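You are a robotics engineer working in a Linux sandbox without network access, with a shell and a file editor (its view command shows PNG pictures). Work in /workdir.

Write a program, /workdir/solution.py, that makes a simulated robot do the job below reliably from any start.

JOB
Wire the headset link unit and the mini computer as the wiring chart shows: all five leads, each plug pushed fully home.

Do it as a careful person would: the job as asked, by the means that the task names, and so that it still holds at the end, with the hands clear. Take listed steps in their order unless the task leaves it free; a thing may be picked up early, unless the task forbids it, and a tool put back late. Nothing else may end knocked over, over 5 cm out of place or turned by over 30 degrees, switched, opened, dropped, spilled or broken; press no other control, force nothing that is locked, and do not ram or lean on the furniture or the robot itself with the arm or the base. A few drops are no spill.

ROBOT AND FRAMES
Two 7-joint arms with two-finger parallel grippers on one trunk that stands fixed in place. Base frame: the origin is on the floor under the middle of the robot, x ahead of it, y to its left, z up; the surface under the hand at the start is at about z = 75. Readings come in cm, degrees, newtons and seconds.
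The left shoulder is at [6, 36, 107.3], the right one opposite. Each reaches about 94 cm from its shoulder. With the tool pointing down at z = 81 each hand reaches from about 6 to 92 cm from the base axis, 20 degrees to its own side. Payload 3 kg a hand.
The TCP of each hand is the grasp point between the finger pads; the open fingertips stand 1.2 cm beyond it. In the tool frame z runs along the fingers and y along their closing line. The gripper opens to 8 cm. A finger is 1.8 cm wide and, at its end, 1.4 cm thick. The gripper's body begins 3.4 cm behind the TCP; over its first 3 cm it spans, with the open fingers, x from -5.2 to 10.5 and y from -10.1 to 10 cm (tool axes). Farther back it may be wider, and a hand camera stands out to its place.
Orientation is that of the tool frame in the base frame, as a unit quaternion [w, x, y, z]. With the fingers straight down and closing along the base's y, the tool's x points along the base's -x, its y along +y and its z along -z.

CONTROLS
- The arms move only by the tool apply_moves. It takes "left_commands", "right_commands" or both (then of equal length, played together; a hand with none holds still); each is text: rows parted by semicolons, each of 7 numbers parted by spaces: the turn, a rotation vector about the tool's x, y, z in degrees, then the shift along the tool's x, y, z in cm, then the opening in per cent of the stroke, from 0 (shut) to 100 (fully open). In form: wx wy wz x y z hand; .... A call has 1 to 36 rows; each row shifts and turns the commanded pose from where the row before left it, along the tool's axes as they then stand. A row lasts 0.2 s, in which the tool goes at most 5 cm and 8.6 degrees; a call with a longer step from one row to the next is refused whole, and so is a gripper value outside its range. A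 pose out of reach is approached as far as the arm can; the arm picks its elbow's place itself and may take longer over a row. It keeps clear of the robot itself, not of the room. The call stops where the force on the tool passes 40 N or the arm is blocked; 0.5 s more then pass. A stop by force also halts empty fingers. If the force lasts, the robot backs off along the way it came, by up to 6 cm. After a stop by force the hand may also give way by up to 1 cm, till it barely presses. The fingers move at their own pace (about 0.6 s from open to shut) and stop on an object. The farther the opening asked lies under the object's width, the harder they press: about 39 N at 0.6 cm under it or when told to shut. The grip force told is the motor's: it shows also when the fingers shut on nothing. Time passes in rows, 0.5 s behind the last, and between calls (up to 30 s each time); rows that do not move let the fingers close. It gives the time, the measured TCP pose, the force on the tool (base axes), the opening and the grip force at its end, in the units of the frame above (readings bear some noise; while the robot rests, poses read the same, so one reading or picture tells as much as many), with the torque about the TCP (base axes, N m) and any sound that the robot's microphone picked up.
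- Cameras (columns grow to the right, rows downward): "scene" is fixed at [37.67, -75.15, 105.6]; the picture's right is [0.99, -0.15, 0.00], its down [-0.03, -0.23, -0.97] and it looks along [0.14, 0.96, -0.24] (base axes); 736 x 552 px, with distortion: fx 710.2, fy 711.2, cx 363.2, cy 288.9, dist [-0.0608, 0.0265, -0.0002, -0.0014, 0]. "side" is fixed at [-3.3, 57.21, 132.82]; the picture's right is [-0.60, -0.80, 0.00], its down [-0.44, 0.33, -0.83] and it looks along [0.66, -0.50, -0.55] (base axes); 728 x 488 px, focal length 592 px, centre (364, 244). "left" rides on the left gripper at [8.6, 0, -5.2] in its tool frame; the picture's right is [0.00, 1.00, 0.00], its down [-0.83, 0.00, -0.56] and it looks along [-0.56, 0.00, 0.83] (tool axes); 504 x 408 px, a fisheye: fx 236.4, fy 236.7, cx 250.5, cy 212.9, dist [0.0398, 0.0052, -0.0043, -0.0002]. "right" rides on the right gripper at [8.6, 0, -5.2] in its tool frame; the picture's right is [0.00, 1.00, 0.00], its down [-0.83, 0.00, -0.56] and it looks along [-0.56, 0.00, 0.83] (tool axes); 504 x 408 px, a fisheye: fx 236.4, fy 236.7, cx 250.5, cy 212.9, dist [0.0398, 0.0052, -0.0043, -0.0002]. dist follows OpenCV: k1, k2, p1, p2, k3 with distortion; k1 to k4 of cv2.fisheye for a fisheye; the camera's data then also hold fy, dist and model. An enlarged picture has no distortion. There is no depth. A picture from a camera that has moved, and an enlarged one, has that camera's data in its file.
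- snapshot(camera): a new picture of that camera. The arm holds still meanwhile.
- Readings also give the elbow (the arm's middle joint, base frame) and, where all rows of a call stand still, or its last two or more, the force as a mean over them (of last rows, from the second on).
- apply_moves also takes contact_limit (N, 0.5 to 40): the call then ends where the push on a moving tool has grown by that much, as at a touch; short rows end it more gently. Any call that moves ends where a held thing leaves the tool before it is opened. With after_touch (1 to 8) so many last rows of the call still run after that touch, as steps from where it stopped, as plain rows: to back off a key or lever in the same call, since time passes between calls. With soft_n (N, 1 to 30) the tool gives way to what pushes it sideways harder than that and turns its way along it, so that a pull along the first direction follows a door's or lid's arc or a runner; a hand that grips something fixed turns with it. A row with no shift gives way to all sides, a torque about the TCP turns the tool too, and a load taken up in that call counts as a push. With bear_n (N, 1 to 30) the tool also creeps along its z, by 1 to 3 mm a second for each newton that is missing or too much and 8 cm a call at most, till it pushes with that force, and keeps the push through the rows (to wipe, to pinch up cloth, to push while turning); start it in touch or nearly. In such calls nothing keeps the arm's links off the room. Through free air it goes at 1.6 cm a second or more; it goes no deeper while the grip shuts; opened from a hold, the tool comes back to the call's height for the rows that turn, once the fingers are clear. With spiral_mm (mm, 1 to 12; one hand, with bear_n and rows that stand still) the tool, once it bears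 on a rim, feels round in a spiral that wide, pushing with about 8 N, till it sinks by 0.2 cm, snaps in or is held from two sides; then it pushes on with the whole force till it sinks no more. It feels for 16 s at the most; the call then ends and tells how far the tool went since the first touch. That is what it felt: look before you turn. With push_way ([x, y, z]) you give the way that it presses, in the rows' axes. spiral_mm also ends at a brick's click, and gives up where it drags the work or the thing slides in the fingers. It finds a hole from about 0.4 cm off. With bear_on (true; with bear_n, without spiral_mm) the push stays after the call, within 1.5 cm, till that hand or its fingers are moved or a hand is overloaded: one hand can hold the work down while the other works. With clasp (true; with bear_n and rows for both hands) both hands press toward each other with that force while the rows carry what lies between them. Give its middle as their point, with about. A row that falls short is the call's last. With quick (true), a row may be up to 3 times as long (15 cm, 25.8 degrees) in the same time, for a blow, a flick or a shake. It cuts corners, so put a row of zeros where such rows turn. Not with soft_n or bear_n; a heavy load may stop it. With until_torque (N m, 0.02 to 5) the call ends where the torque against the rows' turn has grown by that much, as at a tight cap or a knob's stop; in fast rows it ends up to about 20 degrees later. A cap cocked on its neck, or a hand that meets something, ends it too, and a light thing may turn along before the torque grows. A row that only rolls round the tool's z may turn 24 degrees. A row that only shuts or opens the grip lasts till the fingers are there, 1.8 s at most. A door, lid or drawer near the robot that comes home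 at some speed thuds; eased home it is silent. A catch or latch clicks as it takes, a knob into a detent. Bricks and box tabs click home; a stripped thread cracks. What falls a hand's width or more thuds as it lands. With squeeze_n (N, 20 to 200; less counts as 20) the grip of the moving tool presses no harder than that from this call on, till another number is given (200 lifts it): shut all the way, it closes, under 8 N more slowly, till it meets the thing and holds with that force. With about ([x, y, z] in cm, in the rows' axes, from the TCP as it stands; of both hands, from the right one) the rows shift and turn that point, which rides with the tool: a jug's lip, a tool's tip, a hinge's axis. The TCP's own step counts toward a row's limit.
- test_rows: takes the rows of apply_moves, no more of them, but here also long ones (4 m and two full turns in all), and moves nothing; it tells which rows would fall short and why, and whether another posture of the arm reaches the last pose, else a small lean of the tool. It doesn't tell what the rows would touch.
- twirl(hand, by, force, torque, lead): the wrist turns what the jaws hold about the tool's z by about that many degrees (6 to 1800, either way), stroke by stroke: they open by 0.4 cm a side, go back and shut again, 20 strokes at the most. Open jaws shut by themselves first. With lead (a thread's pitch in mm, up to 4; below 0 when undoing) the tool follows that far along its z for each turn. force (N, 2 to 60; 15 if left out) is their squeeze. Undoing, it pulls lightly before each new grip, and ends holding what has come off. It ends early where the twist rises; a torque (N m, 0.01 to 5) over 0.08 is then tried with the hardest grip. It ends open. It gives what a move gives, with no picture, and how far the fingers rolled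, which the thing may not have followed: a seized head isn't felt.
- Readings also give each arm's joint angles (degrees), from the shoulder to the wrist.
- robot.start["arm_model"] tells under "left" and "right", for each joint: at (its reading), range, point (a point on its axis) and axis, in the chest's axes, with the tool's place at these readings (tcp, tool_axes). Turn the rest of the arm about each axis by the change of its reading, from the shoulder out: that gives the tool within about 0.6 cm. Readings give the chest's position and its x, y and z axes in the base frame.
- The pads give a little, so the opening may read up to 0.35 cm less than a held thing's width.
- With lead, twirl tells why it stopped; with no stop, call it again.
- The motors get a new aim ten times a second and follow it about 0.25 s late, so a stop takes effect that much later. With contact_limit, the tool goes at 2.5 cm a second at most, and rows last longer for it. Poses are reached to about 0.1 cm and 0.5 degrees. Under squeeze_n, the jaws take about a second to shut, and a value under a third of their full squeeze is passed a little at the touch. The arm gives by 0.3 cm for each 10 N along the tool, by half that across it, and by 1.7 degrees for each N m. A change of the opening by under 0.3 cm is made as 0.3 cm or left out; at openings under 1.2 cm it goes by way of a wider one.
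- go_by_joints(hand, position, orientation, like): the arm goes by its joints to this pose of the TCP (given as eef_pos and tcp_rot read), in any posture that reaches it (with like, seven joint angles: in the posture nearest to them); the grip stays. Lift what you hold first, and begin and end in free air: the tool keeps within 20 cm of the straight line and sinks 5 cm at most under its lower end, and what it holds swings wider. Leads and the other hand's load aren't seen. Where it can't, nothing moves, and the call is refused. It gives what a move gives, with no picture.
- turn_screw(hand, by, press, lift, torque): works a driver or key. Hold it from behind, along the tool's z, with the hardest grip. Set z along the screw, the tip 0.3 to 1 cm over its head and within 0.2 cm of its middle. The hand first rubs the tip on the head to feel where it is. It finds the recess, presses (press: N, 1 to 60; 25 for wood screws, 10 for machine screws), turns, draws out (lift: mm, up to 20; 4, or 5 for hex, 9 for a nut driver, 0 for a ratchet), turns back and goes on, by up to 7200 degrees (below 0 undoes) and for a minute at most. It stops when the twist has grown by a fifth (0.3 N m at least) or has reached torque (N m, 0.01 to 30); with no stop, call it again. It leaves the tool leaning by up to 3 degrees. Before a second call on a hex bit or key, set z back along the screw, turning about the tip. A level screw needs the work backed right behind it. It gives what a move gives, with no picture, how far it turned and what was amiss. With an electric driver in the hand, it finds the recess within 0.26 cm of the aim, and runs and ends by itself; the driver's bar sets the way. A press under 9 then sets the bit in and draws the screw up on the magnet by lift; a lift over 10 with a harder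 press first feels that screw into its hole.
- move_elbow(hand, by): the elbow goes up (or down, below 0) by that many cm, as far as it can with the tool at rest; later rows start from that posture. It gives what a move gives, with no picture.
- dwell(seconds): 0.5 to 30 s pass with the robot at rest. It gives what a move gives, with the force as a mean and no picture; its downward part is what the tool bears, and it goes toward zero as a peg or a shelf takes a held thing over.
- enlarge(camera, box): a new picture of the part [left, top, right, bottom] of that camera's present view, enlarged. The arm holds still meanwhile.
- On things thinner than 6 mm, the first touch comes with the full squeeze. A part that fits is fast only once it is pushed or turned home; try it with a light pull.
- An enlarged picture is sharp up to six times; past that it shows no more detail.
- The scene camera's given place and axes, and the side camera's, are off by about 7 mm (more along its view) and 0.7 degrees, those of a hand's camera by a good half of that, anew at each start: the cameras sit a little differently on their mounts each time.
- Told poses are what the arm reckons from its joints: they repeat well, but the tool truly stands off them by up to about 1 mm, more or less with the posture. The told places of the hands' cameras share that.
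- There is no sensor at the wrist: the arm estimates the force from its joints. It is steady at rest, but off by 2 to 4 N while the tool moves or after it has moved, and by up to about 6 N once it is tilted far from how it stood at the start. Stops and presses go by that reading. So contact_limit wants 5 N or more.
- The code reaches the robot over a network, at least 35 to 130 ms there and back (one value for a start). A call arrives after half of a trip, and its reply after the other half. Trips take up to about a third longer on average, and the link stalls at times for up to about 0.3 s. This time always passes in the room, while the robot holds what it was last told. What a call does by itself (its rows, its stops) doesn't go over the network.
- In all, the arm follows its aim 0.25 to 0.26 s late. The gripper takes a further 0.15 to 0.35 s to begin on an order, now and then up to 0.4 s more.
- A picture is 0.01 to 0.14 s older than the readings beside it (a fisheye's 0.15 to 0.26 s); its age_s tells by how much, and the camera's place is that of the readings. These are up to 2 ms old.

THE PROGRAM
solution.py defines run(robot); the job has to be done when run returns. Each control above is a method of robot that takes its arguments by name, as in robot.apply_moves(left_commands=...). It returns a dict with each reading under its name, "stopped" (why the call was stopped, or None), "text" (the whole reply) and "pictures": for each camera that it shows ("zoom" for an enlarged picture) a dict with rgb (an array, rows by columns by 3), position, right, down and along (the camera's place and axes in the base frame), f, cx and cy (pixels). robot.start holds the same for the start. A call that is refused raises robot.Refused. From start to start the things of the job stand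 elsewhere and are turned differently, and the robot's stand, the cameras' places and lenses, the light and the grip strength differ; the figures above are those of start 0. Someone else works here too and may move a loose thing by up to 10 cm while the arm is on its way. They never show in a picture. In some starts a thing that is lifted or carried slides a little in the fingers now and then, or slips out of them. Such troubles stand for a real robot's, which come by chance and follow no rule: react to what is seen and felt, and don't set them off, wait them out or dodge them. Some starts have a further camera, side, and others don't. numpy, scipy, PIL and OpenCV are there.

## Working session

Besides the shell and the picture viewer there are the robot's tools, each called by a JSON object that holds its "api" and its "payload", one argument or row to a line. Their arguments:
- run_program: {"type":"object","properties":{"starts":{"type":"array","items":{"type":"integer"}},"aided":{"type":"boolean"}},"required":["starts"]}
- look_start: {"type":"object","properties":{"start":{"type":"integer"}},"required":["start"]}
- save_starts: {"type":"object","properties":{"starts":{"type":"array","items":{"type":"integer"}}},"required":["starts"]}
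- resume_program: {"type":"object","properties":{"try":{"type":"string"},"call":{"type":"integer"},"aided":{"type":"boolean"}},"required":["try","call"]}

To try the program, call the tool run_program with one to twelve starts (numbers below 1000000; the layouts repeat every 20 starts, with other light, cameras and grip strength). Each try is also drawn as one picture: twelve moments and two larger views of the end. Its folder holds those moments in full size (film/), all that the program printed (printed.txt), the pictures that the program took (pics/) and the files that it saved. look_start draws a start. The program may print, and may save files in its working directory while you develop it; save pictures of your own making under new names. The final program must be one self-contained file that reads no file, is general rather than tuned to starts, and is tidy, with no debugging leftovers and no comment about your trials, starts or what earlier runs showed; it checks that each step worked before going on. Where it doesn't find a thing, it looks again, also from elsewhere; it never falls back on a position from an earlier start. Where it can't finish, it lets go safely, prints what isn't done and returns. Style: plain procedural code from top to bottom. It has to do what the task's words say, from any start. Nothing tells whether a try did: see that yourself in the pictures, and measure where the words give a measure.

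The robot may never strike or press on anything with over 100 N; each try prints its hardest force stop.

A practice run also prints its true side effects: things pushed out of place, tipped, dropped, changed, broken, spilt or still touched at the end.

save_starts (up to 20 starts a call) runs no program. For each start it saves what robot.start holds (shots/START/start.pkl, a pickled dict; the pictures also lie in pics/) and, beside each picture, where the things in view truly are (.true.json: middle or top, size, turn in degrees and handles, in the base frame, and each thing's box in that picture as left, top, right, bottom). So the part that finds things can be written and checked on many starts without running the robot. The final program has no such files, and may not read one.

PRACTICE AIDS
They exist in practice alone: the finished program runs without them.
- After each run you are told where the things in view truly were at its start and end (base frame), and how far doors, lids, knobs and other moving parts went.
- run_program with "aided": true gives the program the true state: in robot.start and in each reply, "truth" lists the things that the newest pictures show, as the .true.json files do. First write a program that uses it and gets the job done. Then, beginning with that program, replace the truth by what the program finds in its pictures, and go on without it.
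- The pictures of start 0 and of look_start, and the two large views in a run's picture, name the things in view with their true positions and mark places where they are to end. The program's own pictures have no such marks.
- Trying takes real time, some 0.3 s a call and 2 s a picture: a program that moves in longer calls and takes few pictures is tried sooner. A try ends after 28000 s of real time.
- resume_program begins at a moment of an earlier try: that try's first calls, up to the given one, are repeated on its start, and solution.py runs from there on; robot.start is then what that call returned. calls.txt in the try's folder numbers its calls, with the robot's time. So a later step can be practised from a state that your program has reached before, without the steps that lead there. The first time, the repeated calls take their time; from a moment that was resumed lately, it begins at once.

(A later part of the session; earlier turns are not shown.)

```bash
cd /workdir && ls && md5sum solution.py sol_final2.py && ls runs | tail -15 && ls runs/029_start3205 runs/029_start3205/film && cat runs/029_start3205/printed.txt && cat t_seq.py && wc -l src/*.py solution.py
```

```text
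__pycache__
arm.py
base.py
body.py
brief.sh
cal1.pkl
cal1.py
cal2.py
cal3.py
col.py
core.py
core_old.py
data.py
dev1.py
dev2.py
dev3.py
dev4.py
hall.pkl
lg.sh
lib.py
mk.sh
mont.py
odd.sh
pics
runs
shots
showfit.py
sol_016.py
sol_final1.py
sol_final2.py
solution.py
src
src_014
src_016
src_021
src_022
src_final1
src_final2
start0
sv.py
t_a.py
t_cal.py
t_chart.py
t_d.py
t_dr.py
t_e.py
t_e2.py
t_e3.py
t_end.py
t_ev.py
t_first.py
t_h.py
t_h2.py
t_h3.py
t_hall.py
t_hm.py
t_hv.py
t_l.py
t_ns.py
t_o.py
t_pad.py
t_pad2.py
t_row.py
t_row2.py
t_rp.py
t_rp2.py
t_s.py
t_seq.py
t_sp.py
t_t.py
t_v.py
t_y.py
v
54680b3db90a88cdd4a70f97d9b357ee  solution.py
54680b3db90a88cdd4a70f97d9b357ee  sol_final2.py
027_start2218
027_start2319
028_start2117
028_start501
028_start804
029_start3001
029_start3104
029_start3205
029_start3307
029_start3410
029_start3513
029_start3615
029_start3716
029_start3817
029_start3919
runs/029_start3205:
calls.txt
film
film.png
pics
printed.txt
solution.py

runs/029_start3205/film:
00_0s.png
01_48s.png
02_94s.png
03_161s.png
04_258s.png
05_412s.png
06_566s.png
07_743s.png
08_927s.png
09_1153s.png
10_1421s.png
11_1665s.png
Not done: blue lead to link DATA
import glob,json,re,sys,numpy as np
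for run in sorted(glob.glob('runs/02[67]_*'),key=lambda r:int(r.split('start')[1])):
    L=[l.split() for l in open(run+'/calls.txt') if l.split() and l.split()[0].isdigit()]
    calls=[k for k,l in enumerate(L) if l[-1]=='enlarge']
    F=sorted(glob.glob(run+'/pics/*_zoom.json'),key=lambda f:int(f.split('/')[-1].split('_')[0]))
    seq=[]
    for k,f in zip(calls,F):
        j=json.load(open(f)); z=j['position'][2]-75
        seq.append(('S' if abs(z-27)<0.7 else 'I' if abs(z-25)<0.7 else 'x',z,k,j))
    first=next(i for i,s in enumerate(seq) if ''.join(t[0] for t in seq[i:i+3])=='SSS' and i>12)
    out='';prev=None;last=None
    for i,(c,z,k,j) in enumerate(seq[first:]):
        if c=='x': c='N' if prev=='S' else 'H'
        if c=='S' and prev=='S':
            n=sum(l[-1]=='apply_moves' for l in L[last:k])
            if n>=8: out+='D'
        out+=c; prev=c; last=k
    out=out.replace('SSS','s').replace('I'*10,'[check]').replace('sNH','.')
    print(run[9:].ljust(6),out)
    76 src/00_head.py
   152 src/10_motion.py
    59 src/20_camera.py
   154 src/30_row.py
   252 src/40_leads.py
   192 src/50_grasp.py
   344 src/60_work.py
  1229 solution.py
  2458 total
```

View /workdir/runs/029_start3205/film.png

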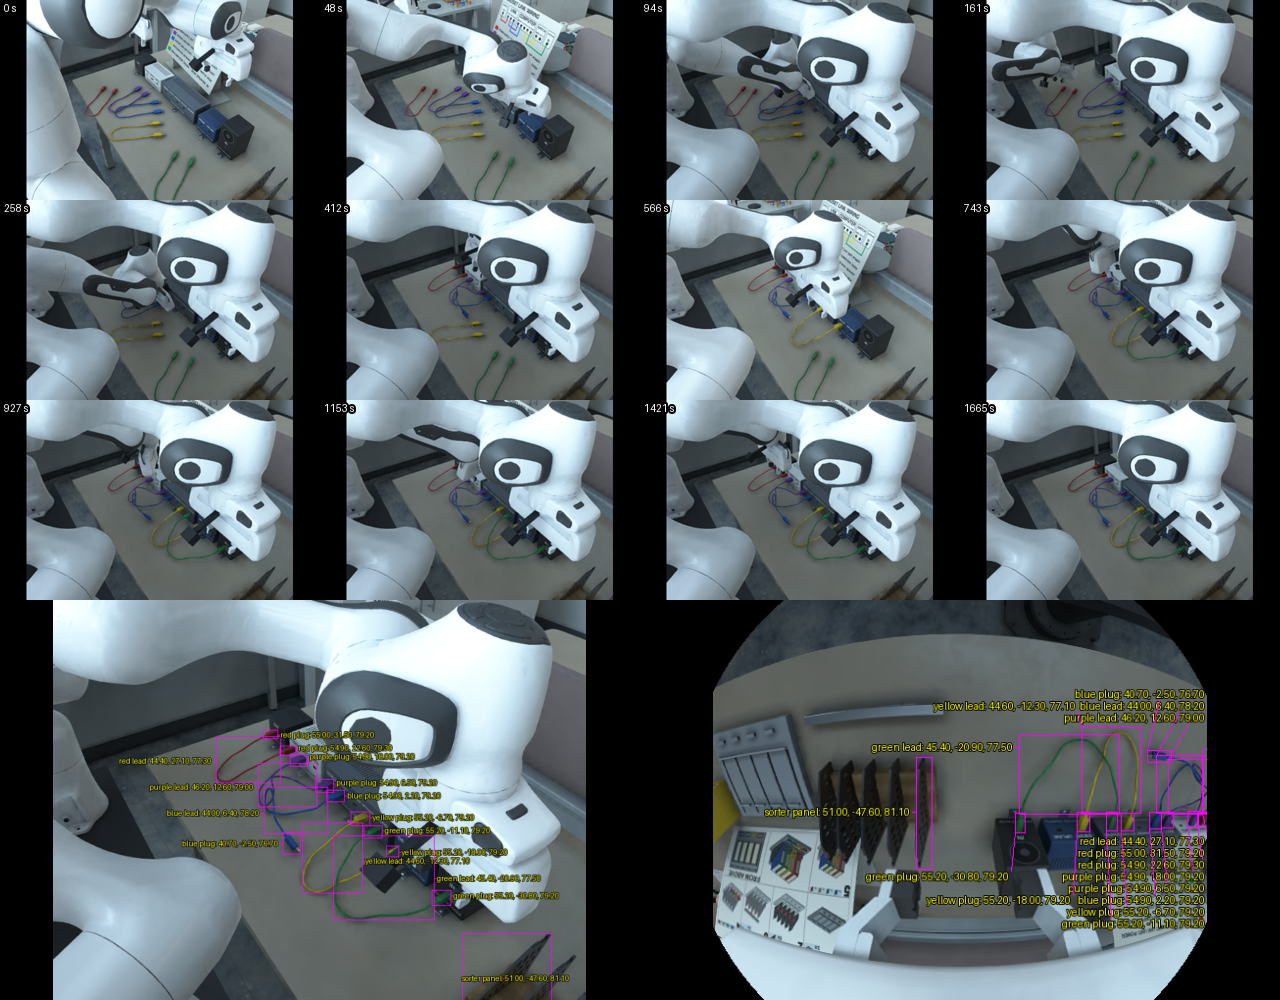

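```bash
cd /workdir && sed -i "s#runs/02\[67\]_\*#'+(sys.argv[1] if len(sys.argv)>1 else 'runs/029_*')+'#" t_seq.py && sed -i "s#glob.glob(''+#glob.glob(#; s#)+''),key#)),key#" t_seq.py && head -3 t_seq.py && python3 t_seq.py; cat src/60_work.py
```

```text
import glob,json,re,sys,numpy as np
for run in sorted(glob.glob((sys.argv[1] if len(sys.argv)>1 else 'runs/029_*')),key=lambda r:int(r.split('start')[1])):
    L=[l.split() for l in open(run+'/calls.txt') if l.split() and l.split()[0].isdigit()]
start3001 s.s..ss.Hs.sD.s..ssN..s[check]
start3104 s..s.sD.s..s..s.sD.s[check]
start3205 s..s..s..sNsNsNsNsNsN..s..ssNsNsNsNsNsNsNsNsNsNsNsNsNsNsNsNsNsNsNsNsNsNsNsNsNsNsNsNsNsNsNsNIIIIIIIIIssNsIIIIIIIII
start3307 s..ss..ssD.sDsDsN.s..ssD..s[check]
start3410 s..s..ss..s.sDsNsN.s..s[check]
start3513 s..ss..ssD..s..s..s[check]sNsNs[check]
start3615 s..s..s..s.sD.s..s[check]sNssNs[check]
start3716 sss..s..s..s..s..s[check]
start3817 s..s..s..s..s..s[check]
start3919 s..s..s.sD.s..s..s[check]


# ---------------------------------------------------------------- plugging in

def carrying_way(start, goal):
    """Waypoints that lift a plug over the other leads and bring it to a pose before the devices."""
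    height = 7.5 if abs(start[3]) < 40 else 11.5
    lifted = backed_off(start, max(height - start[2], 0) / np.cos(np.radians(start[4])))
    return [lifted, shifted(lifted, x=min(goal[0] - lifted[0], 0)), shifted(goal, z=height - goal[2]), goal]


def untried(job, grasps):
    return [grasp for grasp in grasps
            if not any((abs(grasp["pose"] - pose) < [0.4, 0.4, 0.4, 4, 4, 4]).all() for pose in job["failed grasps"])]


def choose_grasp(job, hand, scene, lead, plug, socket):
    """The best grasp of a plug that the arm can follow all the way into the socket, or None."""
    for grasp in untried(job, plan_grasps(scene, lead, plug, socket))[:12]:
        pose, pushing = grasp["pose"], grasp["pushing"]
        way = [backed_off(pose, 15), pose, *carrying_way(pose, shifted(pushing, x=-3.5, z=-1)),
               shifted(pushing, x=1), backed_off(pushing, 11)]
        if in_reach(job, hand, way):
            return {**grasp, "socket": socket, "seen": plug}
    return None


def next_grasp(job, hand, scene, lead, pairs):
    """The grasp for the first (plug, socket) pair that is clear of other cables, else for the first that has one."""
    hemmed_in = None
    for plug, socket in pairs:
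        grasp = choose_grasp(job, hand, scene, lead, plug, socket)
        if grasp and grasp["clean"]:
            return grasp
        hemmed_in = hemmed_in or grasp
    return hemmed_in


def approach(job, hand, grasp):
    """Come to 6 cm from a grasp, over the devices first and then along the fingers."""
    job["opening"][hand] = grasp["opening"]
    return move(job, hand, backed_off(grasp["pose"], 15), backed_off(grasp["pose"], 6), rest=3)


def take(job, hand, pose, width):
    """Go down to the pose and shut the fingers. True if they then hold a thing of that width."""
    for distance in (2.5, 0.7, 0):
        lag = np.clip(job["aim"][hand] - read_pose(job, hand), -0.3, 0.3)[:3]
        if not move(job, hand, shifted(backed_off(pose, distance), *lag), step=0.4, contact_limit=9):
            break
    if np.linalg.norm(read_pose(job, hand)[:3] - pose[:3]) > 0.4:
        return False
    return -0.36 < set_opening(job, hand, 0.0) - width < 0.15


def let_go(job, hand, opening):
    """Open the fingers no more than there is room for, and draw the hand back."""
    if job["opening"][hand] < opening:
        set_opening(job, hand, opening)
    rise(job, hand)


def pick_plug(job, hand, lead, grasp):
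    """Check from close by that the plug is still there, and take it. Gives how it sits in the tool's axes, or None."""
    plug = grasp["plug"]
    if approach(job, hand, grasp):
        view = mark_leads(look(job, hand, around(plug[:3], 3.5)), job["grey"][hand])
        seen, support = fit_plug([view], lead, plug, [0.3, 0.3, 0.01, 4, 0.5, 0.5])
        shift = seen[:3] - plug[:3]
        in_place = support > 0.4 and np.linalg.norm(shift) < 0.6
        if in_place and take(job, hand, shifted(grasp["pose"], *shift), BODIES[lead][1]):
            pose = read_pose(job, hand)
            axes = turn(pose[3], plug[4])
            middle = grasp["point"] + shift + axes[:, 0] * np.linalg.norm(plug[:3] - grasp["point"])
            return {"place": (middle - pose[:3]) @ tool_axes(pose) * [1, 0, 1], "axes": tool_axes(pose).T @ axes}
    job["failed grasps"].append(grasp["pose"])
    let_go(job, hand, grasp["opening"])
    return None


def holding_pose(held, lead, tip):
    """The hand's pose at which the held plug points straight ahead and has its tip at a place."""
    pose = np.r_[0, 0, 0, angles_of(held["axes"].T @ FINGERS_DOWN)]
    local_tip = held["place"] + held["axes"][:, 0] * (BODIES[lead][0] / 2 + PINS[lead])
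    return shifted(pose, *(tip - tool_axes(pose) @ local_tip))


def sight_plug_and_socket(job, hand, lead, socket, held):
    """See in one picture how the plug sits in the fingers (None if it is lost) and where the socket is."""
    pose, place = read_pose(job, hand), socket_place(socket)
    tool = tool_axes(pose)
    guess = np.r_[pose[:3] + tool @ held["place"], angles_of(tool @ held["axes"])]
    view = look(job, hand, np.vstack([around(guess[:3], 2.7), around(place, 1.8)]))
    mark_leads(view, job["grey"][hand], blur=1.5, dark=0.04)
    fits = (fit_held_plug(view, lead, shifted(guess, z=slip)) for slip in (0, 0.45, -0.45))
    plug, seen = next((fit for fit in fits if fit is not None), None), find_socket(view, socket, place, 0.3)
    if plug is None or abs(job["reply"][hand + "_grip_width"] - BODIES[lead][1]) > 0.4:
        return None, place
    return {"place": (plug[:3] - pose[:3]) @ tool, "axes": tool.T @ turn(*plug[3:])}, place if seen is None else seen


def push_ahead(job, hand, distance, idle):
    """Advance the hand's aim. Gives the force it then pushes with and how far it truly went."""
    start = read_pose(job, hand)
    move(job, hand, shifted(job["aim"][hand], x=distance), step=0.35)
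    return idle - read_force(job, hand)[0], read_pose(job, hand)[0] - start[0]


def push_home(job, hand, idle, firm=14):
    """Push in short steps till the plug goes no farther under a firm push, then ease off to a light one."""
    stalls = 0
    for _ in range(12):
        force, went = push_ahead(job, hand, 0.25, idle)
        stalls = stalls + 1 if went < 0.04 else 0
        if force > 33 or job["reply"]["stopped"] or (force > firm and stalls >= (1 if job["snapped"] else 2)):
            break
    move(job, hand, shifted(job["aim"][hand], x=-ARM_GIVE * max(force - 7, 0)))


def feel_for_socket(job, hand):
    """With the pin on the rim, feel round for the opening."""
    pose = job["aim"][hand]
    send_rows(job, hand, [pose] * 2, bear_n=10, spiral_mm=3, push_way=list(AHEAD @ tool_axes(pose)))
    job["aim"][hand] = read_pose(job, hand)


def insert(job, hand, goal):
    """From a pose that has the pin half a centimetre before the socket, push the plug in. True if it snapped in."""
    move(job, hand, shifted(goal, x=-0.7), goal, step=1.0, rest=1)
    move(job, hand, shifted(goal, *(goal - read_pose(job, hand))[:3]), rest=1)
    job["snapped"], idle = False, read_force(job, hand)[0]
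    push_ahead(job, hand, 0.65, idle)
    push_home(job, hand, idle)
    if not job["snapped"] and read_pose(job, hand)[0] - goal[0] < 1.0:
        feel_for_socket(job, hand)
        push_home(job, hand, idle)
    if not job["snapped"]:
        move(job, hand, shifted(job["aim"][hand], x=goal[0] - 0.7 - job["aim"][hand][0]), step=0.5)
    return job["snapped"]


def plug_in(job, hand, lead, socket, held):
    """Bring the held plug to its socket and push it home. True if it snapped in."""
    before = socket_place(socket) - [2.5, 0, 1.15]
    if not move(job, hand, *carrying_way(job["aim"][hand], holding_pose(held, lead, before)), step=2.5, rest=3):
        return False
    for _ in range(4):
        held, place = sight_plug_and_socket(job, hand, lead, socket, held)
        if held is None:
            return False
        goal = holding_pose(held, lead, place - 0.5 * AHEAD)
        if min(room(shifted(goal, x=0.5 + PINS[lead]), BODIES[lead][1], obstacles([], goal))) < -0.1:
            return False
        if abs(goal[3:] - job["aim"][hand][3:]).max() < 4 and insert(job, hand, goal):
            return True
        move(job, hand, holding_pose(held, lead, before), step=1.0, rest=3)
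    return False


def put_back(job, hand, grasp):
    """Lay what the hand still holds where it was taken from."""
    if job["reply"][hand + "_grip_width"] > 0.6:
        pose = job["aim"][hand]
        move(job, hand, shifted(pose, x=min(grasp["pushing"][0] - 3.5 - pose[0], 0)), step=1.0)
        *way, _ = carrying_way(grasp["pose"], job["aim"][hand])
        move(job, hand, *way[::-1], step=2.5)
        move(job, hand, shifted(grasp["pose"], z=0.2), step=0.5, contact_limit=8)


def wire_plug(job, hand, scene, lead, grasp):
    """Take a plug and push it home, from the table or from where it sits in its socket."""
    socket, held = grasp["socket"], pick_plug(job, hand, lead, grasp)
    if held is None:
        return
    if socket in scene["sitting"][lead]:
        job["snapped"] = False
        push_home(job, hand, read_force(job, hand)[0], firm=24)
        if read_pose(job, hand)[0] - holding_pose(held, lead, socket_place(socket))[0] > PINS[lead] - 0.6:
            job["home"].add(socket)
    elif plug_in(job, hand, lead, socket, held):
        job["home"].add(socket)
        others = [pose for pose in plugs_of(scene, lead) if pose is not grasp["seen"]]
        job["last seen"][lead] = [socket_place(socket)] + others
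    else:
        job["failed grasps"].append(grasp["pose"])
        put_back(job, hand, grasp)
    let_go(job, hand, BODIES[lead][1] + 0.7)


def choose_drag(job, hand, scene, lead):
    """The best way within the arm's reach to shift one of a lead's loose plugs, or None."""
    drags = [drag for plug in scene["loose"][lead] for drag in untried(job, plan_drags(scene, lead, plug))]
    for drag in sorted(drags, key=lambda drag: -drag["score"])[:60:4]:
        if in_reach(job, hand, [backed_off(drag["pose"], 15), drag["pose"], drag["goal"], backed_off(drag["goal"], 7)]):
            return drag
    return None


def drag_free(job, hand, drag):
    """Shift a plug that can't be gripped by its cable."""
    if approach(job, hand, drag) and take(job, hand, drag["pose"], CABLE_WIDTH):
        if not move(job, hand, drag["start"], drag["goal"], step=0.5, contact_limit=10):
            back = drag["start"][:3] - job["aim"][hand][:3]
            move(job, hand, shifted(job["aim"][hand], *(back / max(np.linalg.norm(back), 1))), step=0.5)
            job["failed grasps"].append(drag["pose"])
    else:
        job["failed grasps"].append(drag["pose"])
    let_go(job, hand, drag["opening"])


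# ---------------------------------------------------------------- the job

def open_leads(job):
    return [lead for lead in WIRING if not job["home"] >= set(WIRING[lead])]


def use_hand(job, lead):
    """The hand on the side of the lead's sockets; the other one is put aside."""
    on_left = sum(socket_place(socket)[1] for socket in WIRING[lead]) > 0
    park(job, "right" if on_left else "left")
    return "left" if on_left else "right"


def note_progress(job, scene, lead):
    """Strike off plugs that are no longer seen home. Gives the (plug, socket) pairs still to do, the next first."""
    sitting = scene["sitting"][lead]
    empty = [socket for socket in WIRING[lead] if socket not in sitting]
    job["home"] -= {*empty, *(socket for socket, plug in sitting.items() if plug[0] + BODIES[lead][0] / 2 < -0.6)}
    pairs = list(zip(sorted(scene["loose"][lead], key=lambda plug: -plug[1]), empty))
    if sum(socket_place(socket)[1] - plug[1] for plug, socket in pairs) < 0:
        pairs.reverse()
    return [(plug, socket) for socket, plug in sitting.items() if socket not in job["home"]] + pairs


def wire_lead(job, lead):
    """Work on a lead till both its plugs are seen home. False if it is left because another one lies in its way."""
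    hand, drags = use_hand(job, lead), 0
    for _ in range(8):
        scene = survey_lead(job, hand, lead)
        pairs = note_progress(job, scene, lead)
        near = [other for plug in scene["loose"][lead] for other in leads_at(scene, lead, plug, 1.2, -0.55)]
        in_the_way = {(lead, other) for other in near if other in open_leads(job)}
        if in_the_way - job["in the way"]:
            job["in the way"] |= in_the_way
            return False
        grasp = next_grasp(job, hand, scene, lead, pairs)
        drag = drags < 3 and not (grasp and grasp["clean"]) and choose_drag(job, hand, scene, lead)
        if drag:
            drag_free(job, hand, drag)
            drags += 1
        elif grasp:
            wire_plug(job, hand, scene, lead, grasp)
        else:
            break
    return True


def hindrance(job, lead, later):
    """The cost of doing a lead before another: that one lies in its way, or its loop will lie on that one's plugs."""
    left, right = (socket_place(socket)[1] for socket in WIRING[lead])
    angles, depth = np.linspace(0, np.pi, 40), 17.5 - (left - right) / 5
    loop = np.c_[-3 - depth * np.sin(angles), (left + right) / 2 + (left - right) / 2 * np.cos(angles)]
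    distances = [np.linalg.norm(loop - plug[:2] + [0.5, 0], axis=1).min() for plug in job["last seen"].get(later, [])]
    return sum(max(6 - distance, 0) ** 2 for distance in distances) + 60 * ((lead, later) in job["in the way"])


def best_order(job, leads):
    """The order in which the leads get least in each other's way."""
    costs = {pair: hindrance(job, *pair) for pair in itertools.permutations(leads, 2)}
    return min(itertools.permutations(leads), key=lambda order: sum(map(costs.get, itertools.combinations(order, 2))))


def check_all(job):
    """Look closely at each plug, and strike off those that stand out. A doubtful one gets one more push."""
    for lead, sockets in WIRING.items():
        for socket in (socket for socket in sockets if socket in job["home"]):
            seat = inspect_plug(job, use_hand(job, lead), lead, socket)
            most_gap, most_yaw = (0.28, 8.0) if socket in job["pushed again"] else (0.15, 2.5)
            if seat is None or seat[0] > most_gap or abs(seat[1]) > most_yaw:
                job["home"].remove(socket)
                job["pushed again"].add(socket)


def find_devices(job):
    """Find the row in the hand cameras' wide views, from elsewhere if need be, and make it both hands' frame."""
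    for back, outward, up in ((0, 0, 0), (8, 0, 6), (0, 8, 0), (6, 0, 4)):
        for hand in SIDES:
            move(job, hand, shifted(job["aim"][hand], -back, SIDES[hand] * outward, up), rest=1)
        place, score = find_row([snapshot(job, hand) for hand in SIDES])
        if score > 0.55:
            for hand in SIDES:
                set_frame(job, hand, [*place, TABLE_HEIGHT], 0)
            return True
    return False


def wire_all(job):
    """Fix both cameras by the sockets, take a first look at the leads, and wire them."""
    for hand, other in (("left", "right"), ("right", "left")):
        park(job, other)
        set_posture(job, hand)
        if not (calibrate(job, hand) or calibrate(job, hand)):
            print(f"The {hand} hand's camera can't make out the sockets.")
            return
        survey(job, hand, SIDES[hand] * 17 - 26, SIDES[hand] * 17 + 26)
    turns = dict.fromkeys(WIRING, 0)
    while leads := [lead for lead in open_leads(job) if turns[lead] < 5]:
        fewest = min(turns[lead] for lead in leads)
        lead = best_order(job, [lead for lead in leads if turns[lead] == fewest])[0]
        turns[lead] += wire_lead(job, lead)
        if all(turns[lead] == 5 for lead in open_leads(job)):
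            check_all(job)


def stand_down(job, hand):
    """Lay down whatever the hand still holds, and put the hand aside."""
    if job["opening"][hand] == 0:
        pose = job["aim"][hand]
        clear = shifted(pose, x=min(-7 - pose[0], 0))
        move(job, hand, clear, shifted(clear, z=1.8 - pose[2]), step=0.5, contact_limit=8)
        let_go(job, hand, 3.0)
    park(job, hand)


def run(robot):
    job = {"robot": robot, "reply": robot.start, "snapped": False, "home": set(), "pushed again": set(),
           "in the way": set(), "failed grasps": [], "last seen": {}, "grey": {}, "aim": {}, "frame": {}, "mount": {},
           "opening": {}, "camera axes": {}}
    for hand in SIDES:
        job["frame"][hand], job["mount"][hand], job["opening"][hand] = BASE_FRAME, np.zeros(6), 8.0
        job["aim"][hand] = read_pose(job, hand)
        camera = make_view(robot.start["pictures"][hand], job["frame"][hand], job["mount"][hand])
        job["camera axes"][hand] = tool_axes(job["aim"][hand]).T @ camera["axes"]
    if find_devices(job):
        try:
            wire_all(job)
        except robot.Refused as refusal:
            print(f"The robot refused a step: {refusal}")
        for hand in SIDES:
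            stand_down(job, hand)
    else:
        print("The devices were not found.")
    missing = [f"{lead} lead to {socket}" for lead in WIRING for socket in WIRING[lead] if socket not in job["home"]]
    print("Not done: " + ", ".join(missing) if missing else "All five leads are plugged home.")
```

```bash
cd /workdir && cat src/00_head.py src/40_leads.py
```

```text
"""Wire the headset link unit and the mini computer as the wiring chart shows.

Lengths are in cm, angles in degrees, forces in newtons. Once the row of devices is found, all work is done in the
row's frame: x = 0 on the device fronts (the leads lie at x < 0), y along the row to the left, z = 0 on the table.
A pose is [x, y, z, yaw, tilt, roll]; with a positive tilt the fingers point forward and down.
"""
import itertools

import cv2
import numpy as np
from scipy.ndimage import gaussian_filter1d
from scipy.optimize import least_squares
from scipy.spatial.transform import Rotation

# The devices from left to right: right edge, left edge, height, colour.
DEVICES = {
    "supply": (26.8, 35.2, 7.5, (45, 48, 55)),
    "link": (10.3, 24.7, 7.5, (150, 165, 175)),
    "computer": (-13.9, 8.3, 8.0, (62, 72, 86)),
    "switch": (-25.8, -15.8, 7.5, (35, 58, 100)),
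    "speaker": (-34.9, -27.7, 13.0, (38, 40, 44)),
}
DEVICE_DEPTH = 8.0
TABLE_COLOUR = (105, 112, 114)
TABLE_HEIGHT = 75.0

# The sockets from left to right: place along the row, width and height of the opening (no height: round).
SOCKETS = {
    "supply OUT": (31.0, 0.65, None),
    "link POWER": (22.1, 0.65, None),
    "link VIDEO": (17.5, 1.52, 0.56),
    "link DATA": (12.9, 1.32, 0.56),
    "computer VIDEO": (6.0, 1.52, 0.56),
    "computer HEADSET": (1.6, 1.32, 0.56),
    "computer PRINTER": (-2.8, 1.32, 0.56),
    "computer NETWORK": (-7.2, 1.29, 0.89),
    "computer SOUND": (-11.6, 0.44, None),
    "switch DESK": (-18.5, 1.29, 0.89),
    "switch UPLINK": (-23.1, 1.29, 0.89),
    "speaker IN": (-31.3, 0.44, None),
}
SOCKET_HEIGHT = 4.2

# The wiring chart: each lead's left and right socket.
WIRING = {
    "red": ("supply OUT", "link POWER"),
    "purple": ("link VIDEO", "computer VIDEO"),
    "blue": ("link DATA", "computer HEADSET"),
    "yellow": ("computer NETWORK", "switch DESK"),
    "green": ("computer SOUND", "speaker IN"),
}

# The leads: hue and saturation, the plugs' length, width and height, and the length of their pins.
COLOURS = {"red": (-2, 0.31), "purple": (-101, 0.2), "blue": (-138, 0.34), "yellow": (51, 0.25), "green": (143, 0.2)}
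BODIES = {"red": (3.0, 1.3, 1.3), "purple": (3.0, 2.1, 1.2), "blue": (3.0, 1.8, 1.1), "yellow": (3.0, 1.6, 1.4),
          "green": (3.0, 1.2, 1.2)}
PINS = {"red": 1.0, "purple": 0.9, "blue": 0.9, "yellow": 1.3, "green": 1.4}
MARKS = {lead: number + 1 for number, lead in enumerate(COLOURS)}
ROUNDING = 0.22

# The cables. A loose plug that lies nearer to its mate than LEAST_SPAN is pushed away by the cable's bend.
CABLE_LENGTH, CABLE_WIDTH, LEAST_SPAN = 36.0, 0.37, 8.5

# The robot. POSTURE holds the joint angles of an arm whose elbow is swung inward; ARM_GIVE is in cm per newton.
FINGERS_DOWN = np.diag([-1.0, 1.0, -1.0])
CAMERA_PLACE = np.array([8.6, 0.0, -5.2])
SIDES = {"left": 1.0, "right": -1.0}
SHOULDERS = {"left": np.array([6.0, 36.0]), "right": np.array([6.0, -36.0])}
POSTURE = [-60, -42, 72, 136, 40, 68, -12]
ARM_GIVE = 0.025

AHEAD, LEFT, UP = np.eye(3)
BASE_FRAME = (np.zeros(3), np.eye(3))
CELL = 0.02
VOXEL = 0.2


# ---------------------------------------------------------------- seeing the leads

def table_colour(views):
    """The table's colour in this camera: the grey against which the leads' hues are told."""
    points = plane_grid([-28, -36, 0], AHEAD, LEFT, 24, 72, 1.0)
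    seen = np.concatenate([sample(view["rgb"], project(view, points)).reshape(-1, 3) for view in views])
    return np.median(seen[seen.sum(1) > 0], axis=0)


def mark_leads(view, grey, blur=0.8, dark=0.15):
    """Add to a view the mark of the lead that each pixel shows (0 for none) and its tint in each lead's colour.

    Where a pixel is darker than `dark`, its colour counts for less.
    """
    red, green, blue = np.moveaxis(cv2.GaussianBlur(view["rgb"].astype(np.float32), (0, 0), blur) / grey, 2, 0)
    chroma = (red - (green + blue) / 2 + 0.866j * (green - blue)) / (red + green + blue + dark)
    hues, saturations = np.array(list(COLOURS.values())).T
    relative = chroma[..., None] * np.exp(-1j * np.radians(hues)) / saturations
    likeness = relative.real - abs(relative.imag)
    view["marks"] = np.where(likeness.max(2) > 0.48, likeness.argmax(2) + 1, 0).astype(np.uint8)
    view["tints"] = (relative.real * (red + green + blue + dark)[..., None] / 2).astype(np.float32)
    view["shade"] = np.log(red + green + blue + 0.15).astype(np.float32)
    return view


def marks_at(view, points):
    """The marks that the points show in a view, -1 outside of it."""
    columns, rows = np.round(project(view, points)).astype(int).T
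    height, width = view["marks"].shape
    inside = (rows >= 0) & (rows < height) & (columns >= 0) & (columns < width)
    return np.where(inside, view["marks"][rows.clip(0, height - 1), columns.clip(0, width - 1)].astype(int), -1)


def carve(views, low, high):
    """The points of a box that show a lead in every view that holds them, and their marks."""
    points = np.stack(np.meshgrid(*(np.arange(a, b, VOXEL) for a, b in zip(low, high))), -1).reshape(-1, 3)
    for view in views:
        points = points[marks_at(view, points) != 0]
    seen = np.array([marks_at(view, points) for view in views])
    votes = np.array([(seen == mark).sum(0) for mark in MARKS.values()])
    sure = votes.max(0) >= 2
    return points[sure], votes.argmax(0)[sure] + 1


def outline_distance(view, lead, pose, pixels):
    """How far, in cm at the plug, the pixels lie outside the outline of a plug's body."""
    core = CORNERS * (np.array(BODIES[lead]) / 2 - ROUNDING)
    corners = project(view, pose[:3] + core @ turn(*pose[3:]).T) @ [1, 1j]
    edges = np.array([corners[a] - corners[a ^ bit] for a in range(8) for bit in (1, 2, 4)])
    normals = np.r_[1j * edges / (abs(edges) + 1e-9), np.exp(2j * np.pi * np.arange(16) / 16)].conj()
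    beyond = ((pixels @ [1, 1j])[:, None] * normals).real - (corners[:, None] * normals).real.max(0)
    return beyond.max(1) * ((pose[:3] - view["place"]) @ view["axes"][:, 2]) / view["focal"][0] - ROUNDING


def lead_outline(view, lead, body=None):
    """The pixels on a lead's edge, unless another lead is there.

    Given the middle of a plug's body that is seen from close by, only that body's edge: no highlights and no cable.
    """
    own = (view["marks"] == MARKS[lead]).astype(np.uint8)
    others = cv2.dilate(((view["marks"] > 0) & (own == 0)).astype(np.uint8), np.ones((5, 5)))
    scale = 0 if body is None else view["focal"][0] / np.linalg.norm(body - view["place"])
    own = cv2.morphologyEx(own, cv2.MORPH_CLOSE, np.ones((max(int(0.1 * scale), 1) * 2 + 1,) * 2))
    own = cv2.morphologyEx(own, cv2.MORPH_OPEN, np.ones((1, int(0.45 * scale) * 2 + 1)))
    edge = cv2.morphologyEx(own, cv2.MORPH_GRADIENT, cv2.getStructuringElement(cv2.MORPH_CROSS, (3, 3)))
    pixels = np.argwhere((edge > 0) & (others == 0))[:, ::-1].astype(float)
    if body is None:
        return pixels
    inward = project(view, body) - pixels
    within = np.round(pixels + 4 * inward / np.maximum(np.linalg.norm(inward, axis=1, keepdims=True), 4)).astype(int)
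    return pixels[own[within[:, 1].clip(0, len(own) - 1), within[:, 0].clip(0, own.shape[1] - 1)] > 0]


def fit_plug(views, lead, guess, spread, outlines=None):
    """The pose near the guess at which a plug's body fits the views, and the share of its outline that is seen."""
    outlines = outlines or [lead_outline(view, lead) for view in views]

    def misses(pose, chosen, scale):
        distances = np.concatenate([outline_distance(view, lead, pose, edge) for view, edge in zip(views, chosen)])
        softened = np.sign(distances) * np.sqrt(np.log1p((distances / scale) ** 2))
        return np.r_[softened * np.sqrt(60 * len(views) / (len(distances) + 1)), (pose - guess) / spread]

    pose = np.array(guess, float)
    for reach, scale in ((0.6, 0.2), (0.3, 0.08), (0.15, 0.04), (0.08, None)):
        chosen = [edge[abs(outline_distance(view, lead, pose, edge)) < reach] for view, edge in zip(views, outlines)]
        if scale:
            chosen = [edge[::len(edge) // 200 + 1] for edge in chosen]
            pose = least_squares(misses, pose, args=(chosen, scale), x_scale=[1, 1, 1, 30, 30, 30], ftol=1e-4).x
    bearings = [np.angle((edge - project(view, pose[:3])) @ [1, 1j], deg=True) for view, edge in zip(views, chosen)]
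    return pose, np.mean([len(set(bearing // 15)) / 24 for bearing in bearings])


def top_edge(view, lead, pose):
    """Pixels on the outermost sharp fall of a plug's colour over its top, and how far that lies above the pose's."""
    axes, (length, width, height) = turn(*pose[3:]), BODIES[lead]
    corner = pose[:3] + axes @ [length / 2 - ROUNDING, 0.3 - width / 2, height / 2 - 1.0]
    strip = project(view, plane_grid(corner, axes[:, 1], axes[:, 2], width - 0.6, 2.2, 0.01))
    colour, shade = (gaussian_filter1d(sample(np.ascontiguousarray(image), strip).mean(1), 1.5)
                     for image in (view["tints"][..., MARKS[lead] - 1], view["shade"]))
    within, beyond = colour[:-10], colour[10:]
    joined = np.cumsum((within < 0.03) & (np.arange(len(within)) > 60)) == 0
    falls = np.flatnonzero(joined & (within - beyond > 0.12) & (within > max(np.median(colour[-60:]) + 0.18, 0.22)))
    last = falls[-1] + 2 if len(falls) else 100
    steps = -np.gradient(colour) + 0.5 * abs(np.gradient(shade))
    first = max(last - 6, 0)
    edge = first + steps[first:last + 7].argmax()
    return strip[edge], edge * 0.01 - 1.0


def fit_held_plug(view, lead, guess):
    """The pose of a plug seen from behind, by the lower part of its back and by its top; None if it is gone."""
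    pose, (length, width, height) = guess, BODIES[lead]
    pixels = lead_outline(view, lead, guess[:3] - turn(*guess[3:])[:, 0] * length / 2)
    for _ in range(2):
        lower = pixels[pixels[:, 1] < project(view, pose[:3] + turn(*pose[3:]) @ [-length / 2, 0, 0.25])[1]]
        pose, _ = fit_plug([view], lead, pose, [0.12, 0.1, 0.4, 0.5, 0.2, 1], [lower])
    edge, raised = top_edge(view, lead, pose)
    if raised < 0 or np.median(outline_distance(view, lead, pose, edge)) > 0.08:
        pose = pose + [0, 0, raised / 2, 0, np.degrees(raised / (length - 2 * ROUNDING)), 0]
    pose, support = fit_plug([view], lead, pose, [0.05, 0.1, 0.4, 0.5, 5, 1], [np.vstack([lower, edge, edge])])
    back = pose[:3] + (CORNERS * [0, width / 2 - 0.3, height / 2 - 0.25] - AHEAD * length / 2) @ turn(*pose[3:]).T
    return pose if support > 0.4 and np.mean(marks_at(view, back) == MARKS[lead]) > 0.45 else None


def plug_kernel(lead, yaw):
    """Seen from above: a filled body with room round it and a cable behind it."""
    x, y = np.meshgrid(*[np.arange(-16, 17) * VOXEL] * 2, indexing="ij")
    along, across, _ = np.moveaxis(np.dstack([x, y, 0 * x]) @ turn(yaw), 2, 0)
    outside = np.maximum(abs(along) - BODIES[lead][0] / 2, abs(across) - BODIES[lead][1] / 2)
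    cable = (along < -1.6) & (along > -3.0) & (abs(across) < 0.25)
    room = (outside > 0.15) & (outside < 0.7) & ((along > 0) | (abs(across) > 0.5))
    return sum(weight * part / part.sum() for weight, part in ((1.0, outside < -0.1), (0.2, cable), (-0.5, room)))


def views_of(views, place):
    return [view for view in views if (marks_at(view, around(place, 1.5)) >= 0).all()]


def find_sitting_plug(views, lead, socket, points):
    """The pose of the lead's plug if it sits in the socket, else None."""
    guess = np.r_[socket_place(socket) - AHEAD * (BODIES[lead][0] / 2 + 0.1), 0, 0, 0]
    if (np.linalg.norm(points - guess[:3], axis=1) < 0.6).sum() < 50 or len(views_of(views, guess[:3])) < 2:
        return None
    pose, support = fit_plug(views_of(views, guess[:3]), lead, guess, [0.5, 0.03, 0.02, 0.5, 0.2, 0.5])
    return pose if support > 0.4 else None


def find_loose_plugs(views, lead, points, count):
    """The poses of up to `count` plugs, given the points of their lead."""
    plugs = []
    for _ in range(4):
        if len(plugs) == count or len(points) < 100:
            break
        low = points.min(0)[:2] - 1
        cells = np.round((points[:, :2] - low) / VOXEL).astype(int)
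        footprint = np.zeros(cells.max(0) + 6, np.float32)
        footprint[tuple(cells.T)] = 1
        yaws = np.arange(-180, 180, 10)
        scores = np.array([cv2.filter2D(footprint, -1, plug_kernel(lead, yaw), borderType=cv2.BORDER_CONSTANT)
                           for yaw in yaws])
        k, *cell = np.unravel_index(scores.argmax(), scores.shape)
        if scores.max() < 0.55:
            break
        place = low + np.array(cell) * VOXEL
        height = max(np.median(points[np.linalg.norm(points[:, :2] - place, axis=1) < 0.8, 2]) - 0.4, 0.6)
        holding = views_of(views, [*place, height]) or views
        flat, on_edge = (fit_plug(holding, lead, np.array([*place, height, yaws[k], 0, roll]), [1, 1, 1, 20, 15, 15])
                         for roll in (0, 90))
        pose, support = on_edge if on_edge[1] > flat[1] + 0.08 else flat
        if support > 0.55 and len(holding) > 1:
            plugs.append(pose)
        points = points[~is_plug(holding, lead, pose, points) & (np.linalg.norm(points[:, :2] - place, axis=1) > 0.8)]
    return plugs


def is_plug(views, lead, pose, points):
    """Which points lie within the plug's outline in every view that holds them."""
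    inside = np.linalg.norm(points - pose[:3], axis=1) < 8
    for view in views:
        near = points[inside]
        inside[inside] = (outline_distance(view, lead, pose, project(view, near)) < 0.18) | (marks_at(view, near) < 0)
    return inside


def read_scene(views, low, high):
    """The plugs in sockets, the loose plugs and the cables' points in a box."""
    points, marks = carve(views, low, high)
    blue_switch = (marks == MARKS["blue"]) & (points[:, 0] > -4) & (points[:, 1] < DEVICES["switch"][1] + 2)
    points, marks = points[~blue_switch], marks[~blue_switch]
    scene = {"sitting": {}, "loose": {}, "plugs": []}
    for lead, mark in MARKS.items():
        sitting = {socket: find_sitting_plug(views, lead, socket, points[marks == mark]) for socket in WIRING[lead]}
        sitting = {socket: pose for socket, pose in sitting.items() if pose is not None}
        free = marks == mark
        for pose in sitting.values():
            free &= ~is_plug(views, lead, pose, points) & (np.linalg.norm(points - pose[:3] - AHEAD, axis=1) > 1.8)
        scene["sitting"][lead] = sitting
        scene["loose"][lead] = find_loose_plugs(views, lead, points[free], 2 - len(sitting))
        scene["plugs"] += [(lead, pose) for pose in (*sitting.values(), *scene["loose"][lead])]
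    cable = points[:, 0] < -0.6
    for lead, pose in scene["plugs"]:
        cable &= ~(is_plug(views, lead, pose, points) & (marks == MARKS[lead]))
    return {**scene, "cables": points[cable], "marks": marks[cable]}


def plugs_of(scene, lead):
    return [pose for name, pose in scene["plugs"] if name == lead]


def survey(job, hand, right, left, back=0.0):
    """Look down from three places on the table between two y."""
    middle, views = (right + left) / 2, []
    if not posture_is_good(job, hand):
        set_posture(job, hand)
    for x, aside in ((-22, 8), (-13, 0), (-22, -8)):
        camera_place = np.array([x - back, middle + aside * SIDES[hand], 27])
        travel(job, hand, viewing_pose(camera_place, 0, np.degrees(np.arctan2(-x, 22)) - 48))
        views.append(look(job, hand, [[a - back, b, z] for a, z in ((-32, 0), (0, 5)) for b in (right, left)]))
    if hand not in job["grey"]:
        job["grey"][hand] = table_colour(views)
    views = [mark_leads(view, job["grey"][hand]) for view in views]
    scene = read_scene(views, [-34 - back, right, 0.1], [-0.1, left, 7])
    job["last seen"].update({lead: plugs_of(scene, lead) for lead in WIRING if len(plugs_of(scene, lead)) == 2})
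    return scene


def survey_lead(job, hand, lead):
    """Survey the place where a lead was last seen, and farther round if a plug is not there."""
    ys = [pose[1] for pose in job["last seen"].get(lead, [])] or [socket_place(name)[1] for name in WIRING[lead]]
    best = None
    for right, left, back in ((-9, 9, 0), (-18, 18, 0), (-15, 15, 9), (0, 32, 0), (-32, 0, 0)):
        limits = np.clip([min(ys) + right, max(ys) + left], SIDES[hand] * 12 - 40, SIDES[hand] * 12 + 40)
        scene = survey(job, hand, *limits, back)
        if best is None or len(plugs_of(scene, lead)) > len(plugs_of(best, lead)):
            best = scene
        if len(plugs_of(best, lead)) == 2:
            break
    return best


def inspect_plug(job, hand, lead, socket):
    """Look closely from above at a plug in its socket. Gives the gap before its body and its yaw, or None."""
    length = BODIES[lead][0]
    guess = np.r_[socket_place(socket) - AHEAD * (length / 2 + 0.1), 0, 0, 0]
    travel(job, hand, viewing_pose(np.array([-7, guess[1], 25]), 0, 0))
    view = mark_leads(look(job, hand, around(guess[:3], 3.0)), job["grey"][hand], blur=1.5, dark=0.08)
    pixels = lead_outline(view, lead, guess[:3])
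    pixels = pixels[pixels[:, 1] < project(view, guess[:3] + AHEAD * (length / 2 - 0.3))[1]]
    pose, support = fit_plug([view], lead, guess, [1.0, 0.3, 0.01, 10, 0.2, 0.2], [pixels])
    return (-pose[0] - length / 2, pose[3]) if support > 0.35 else None
```

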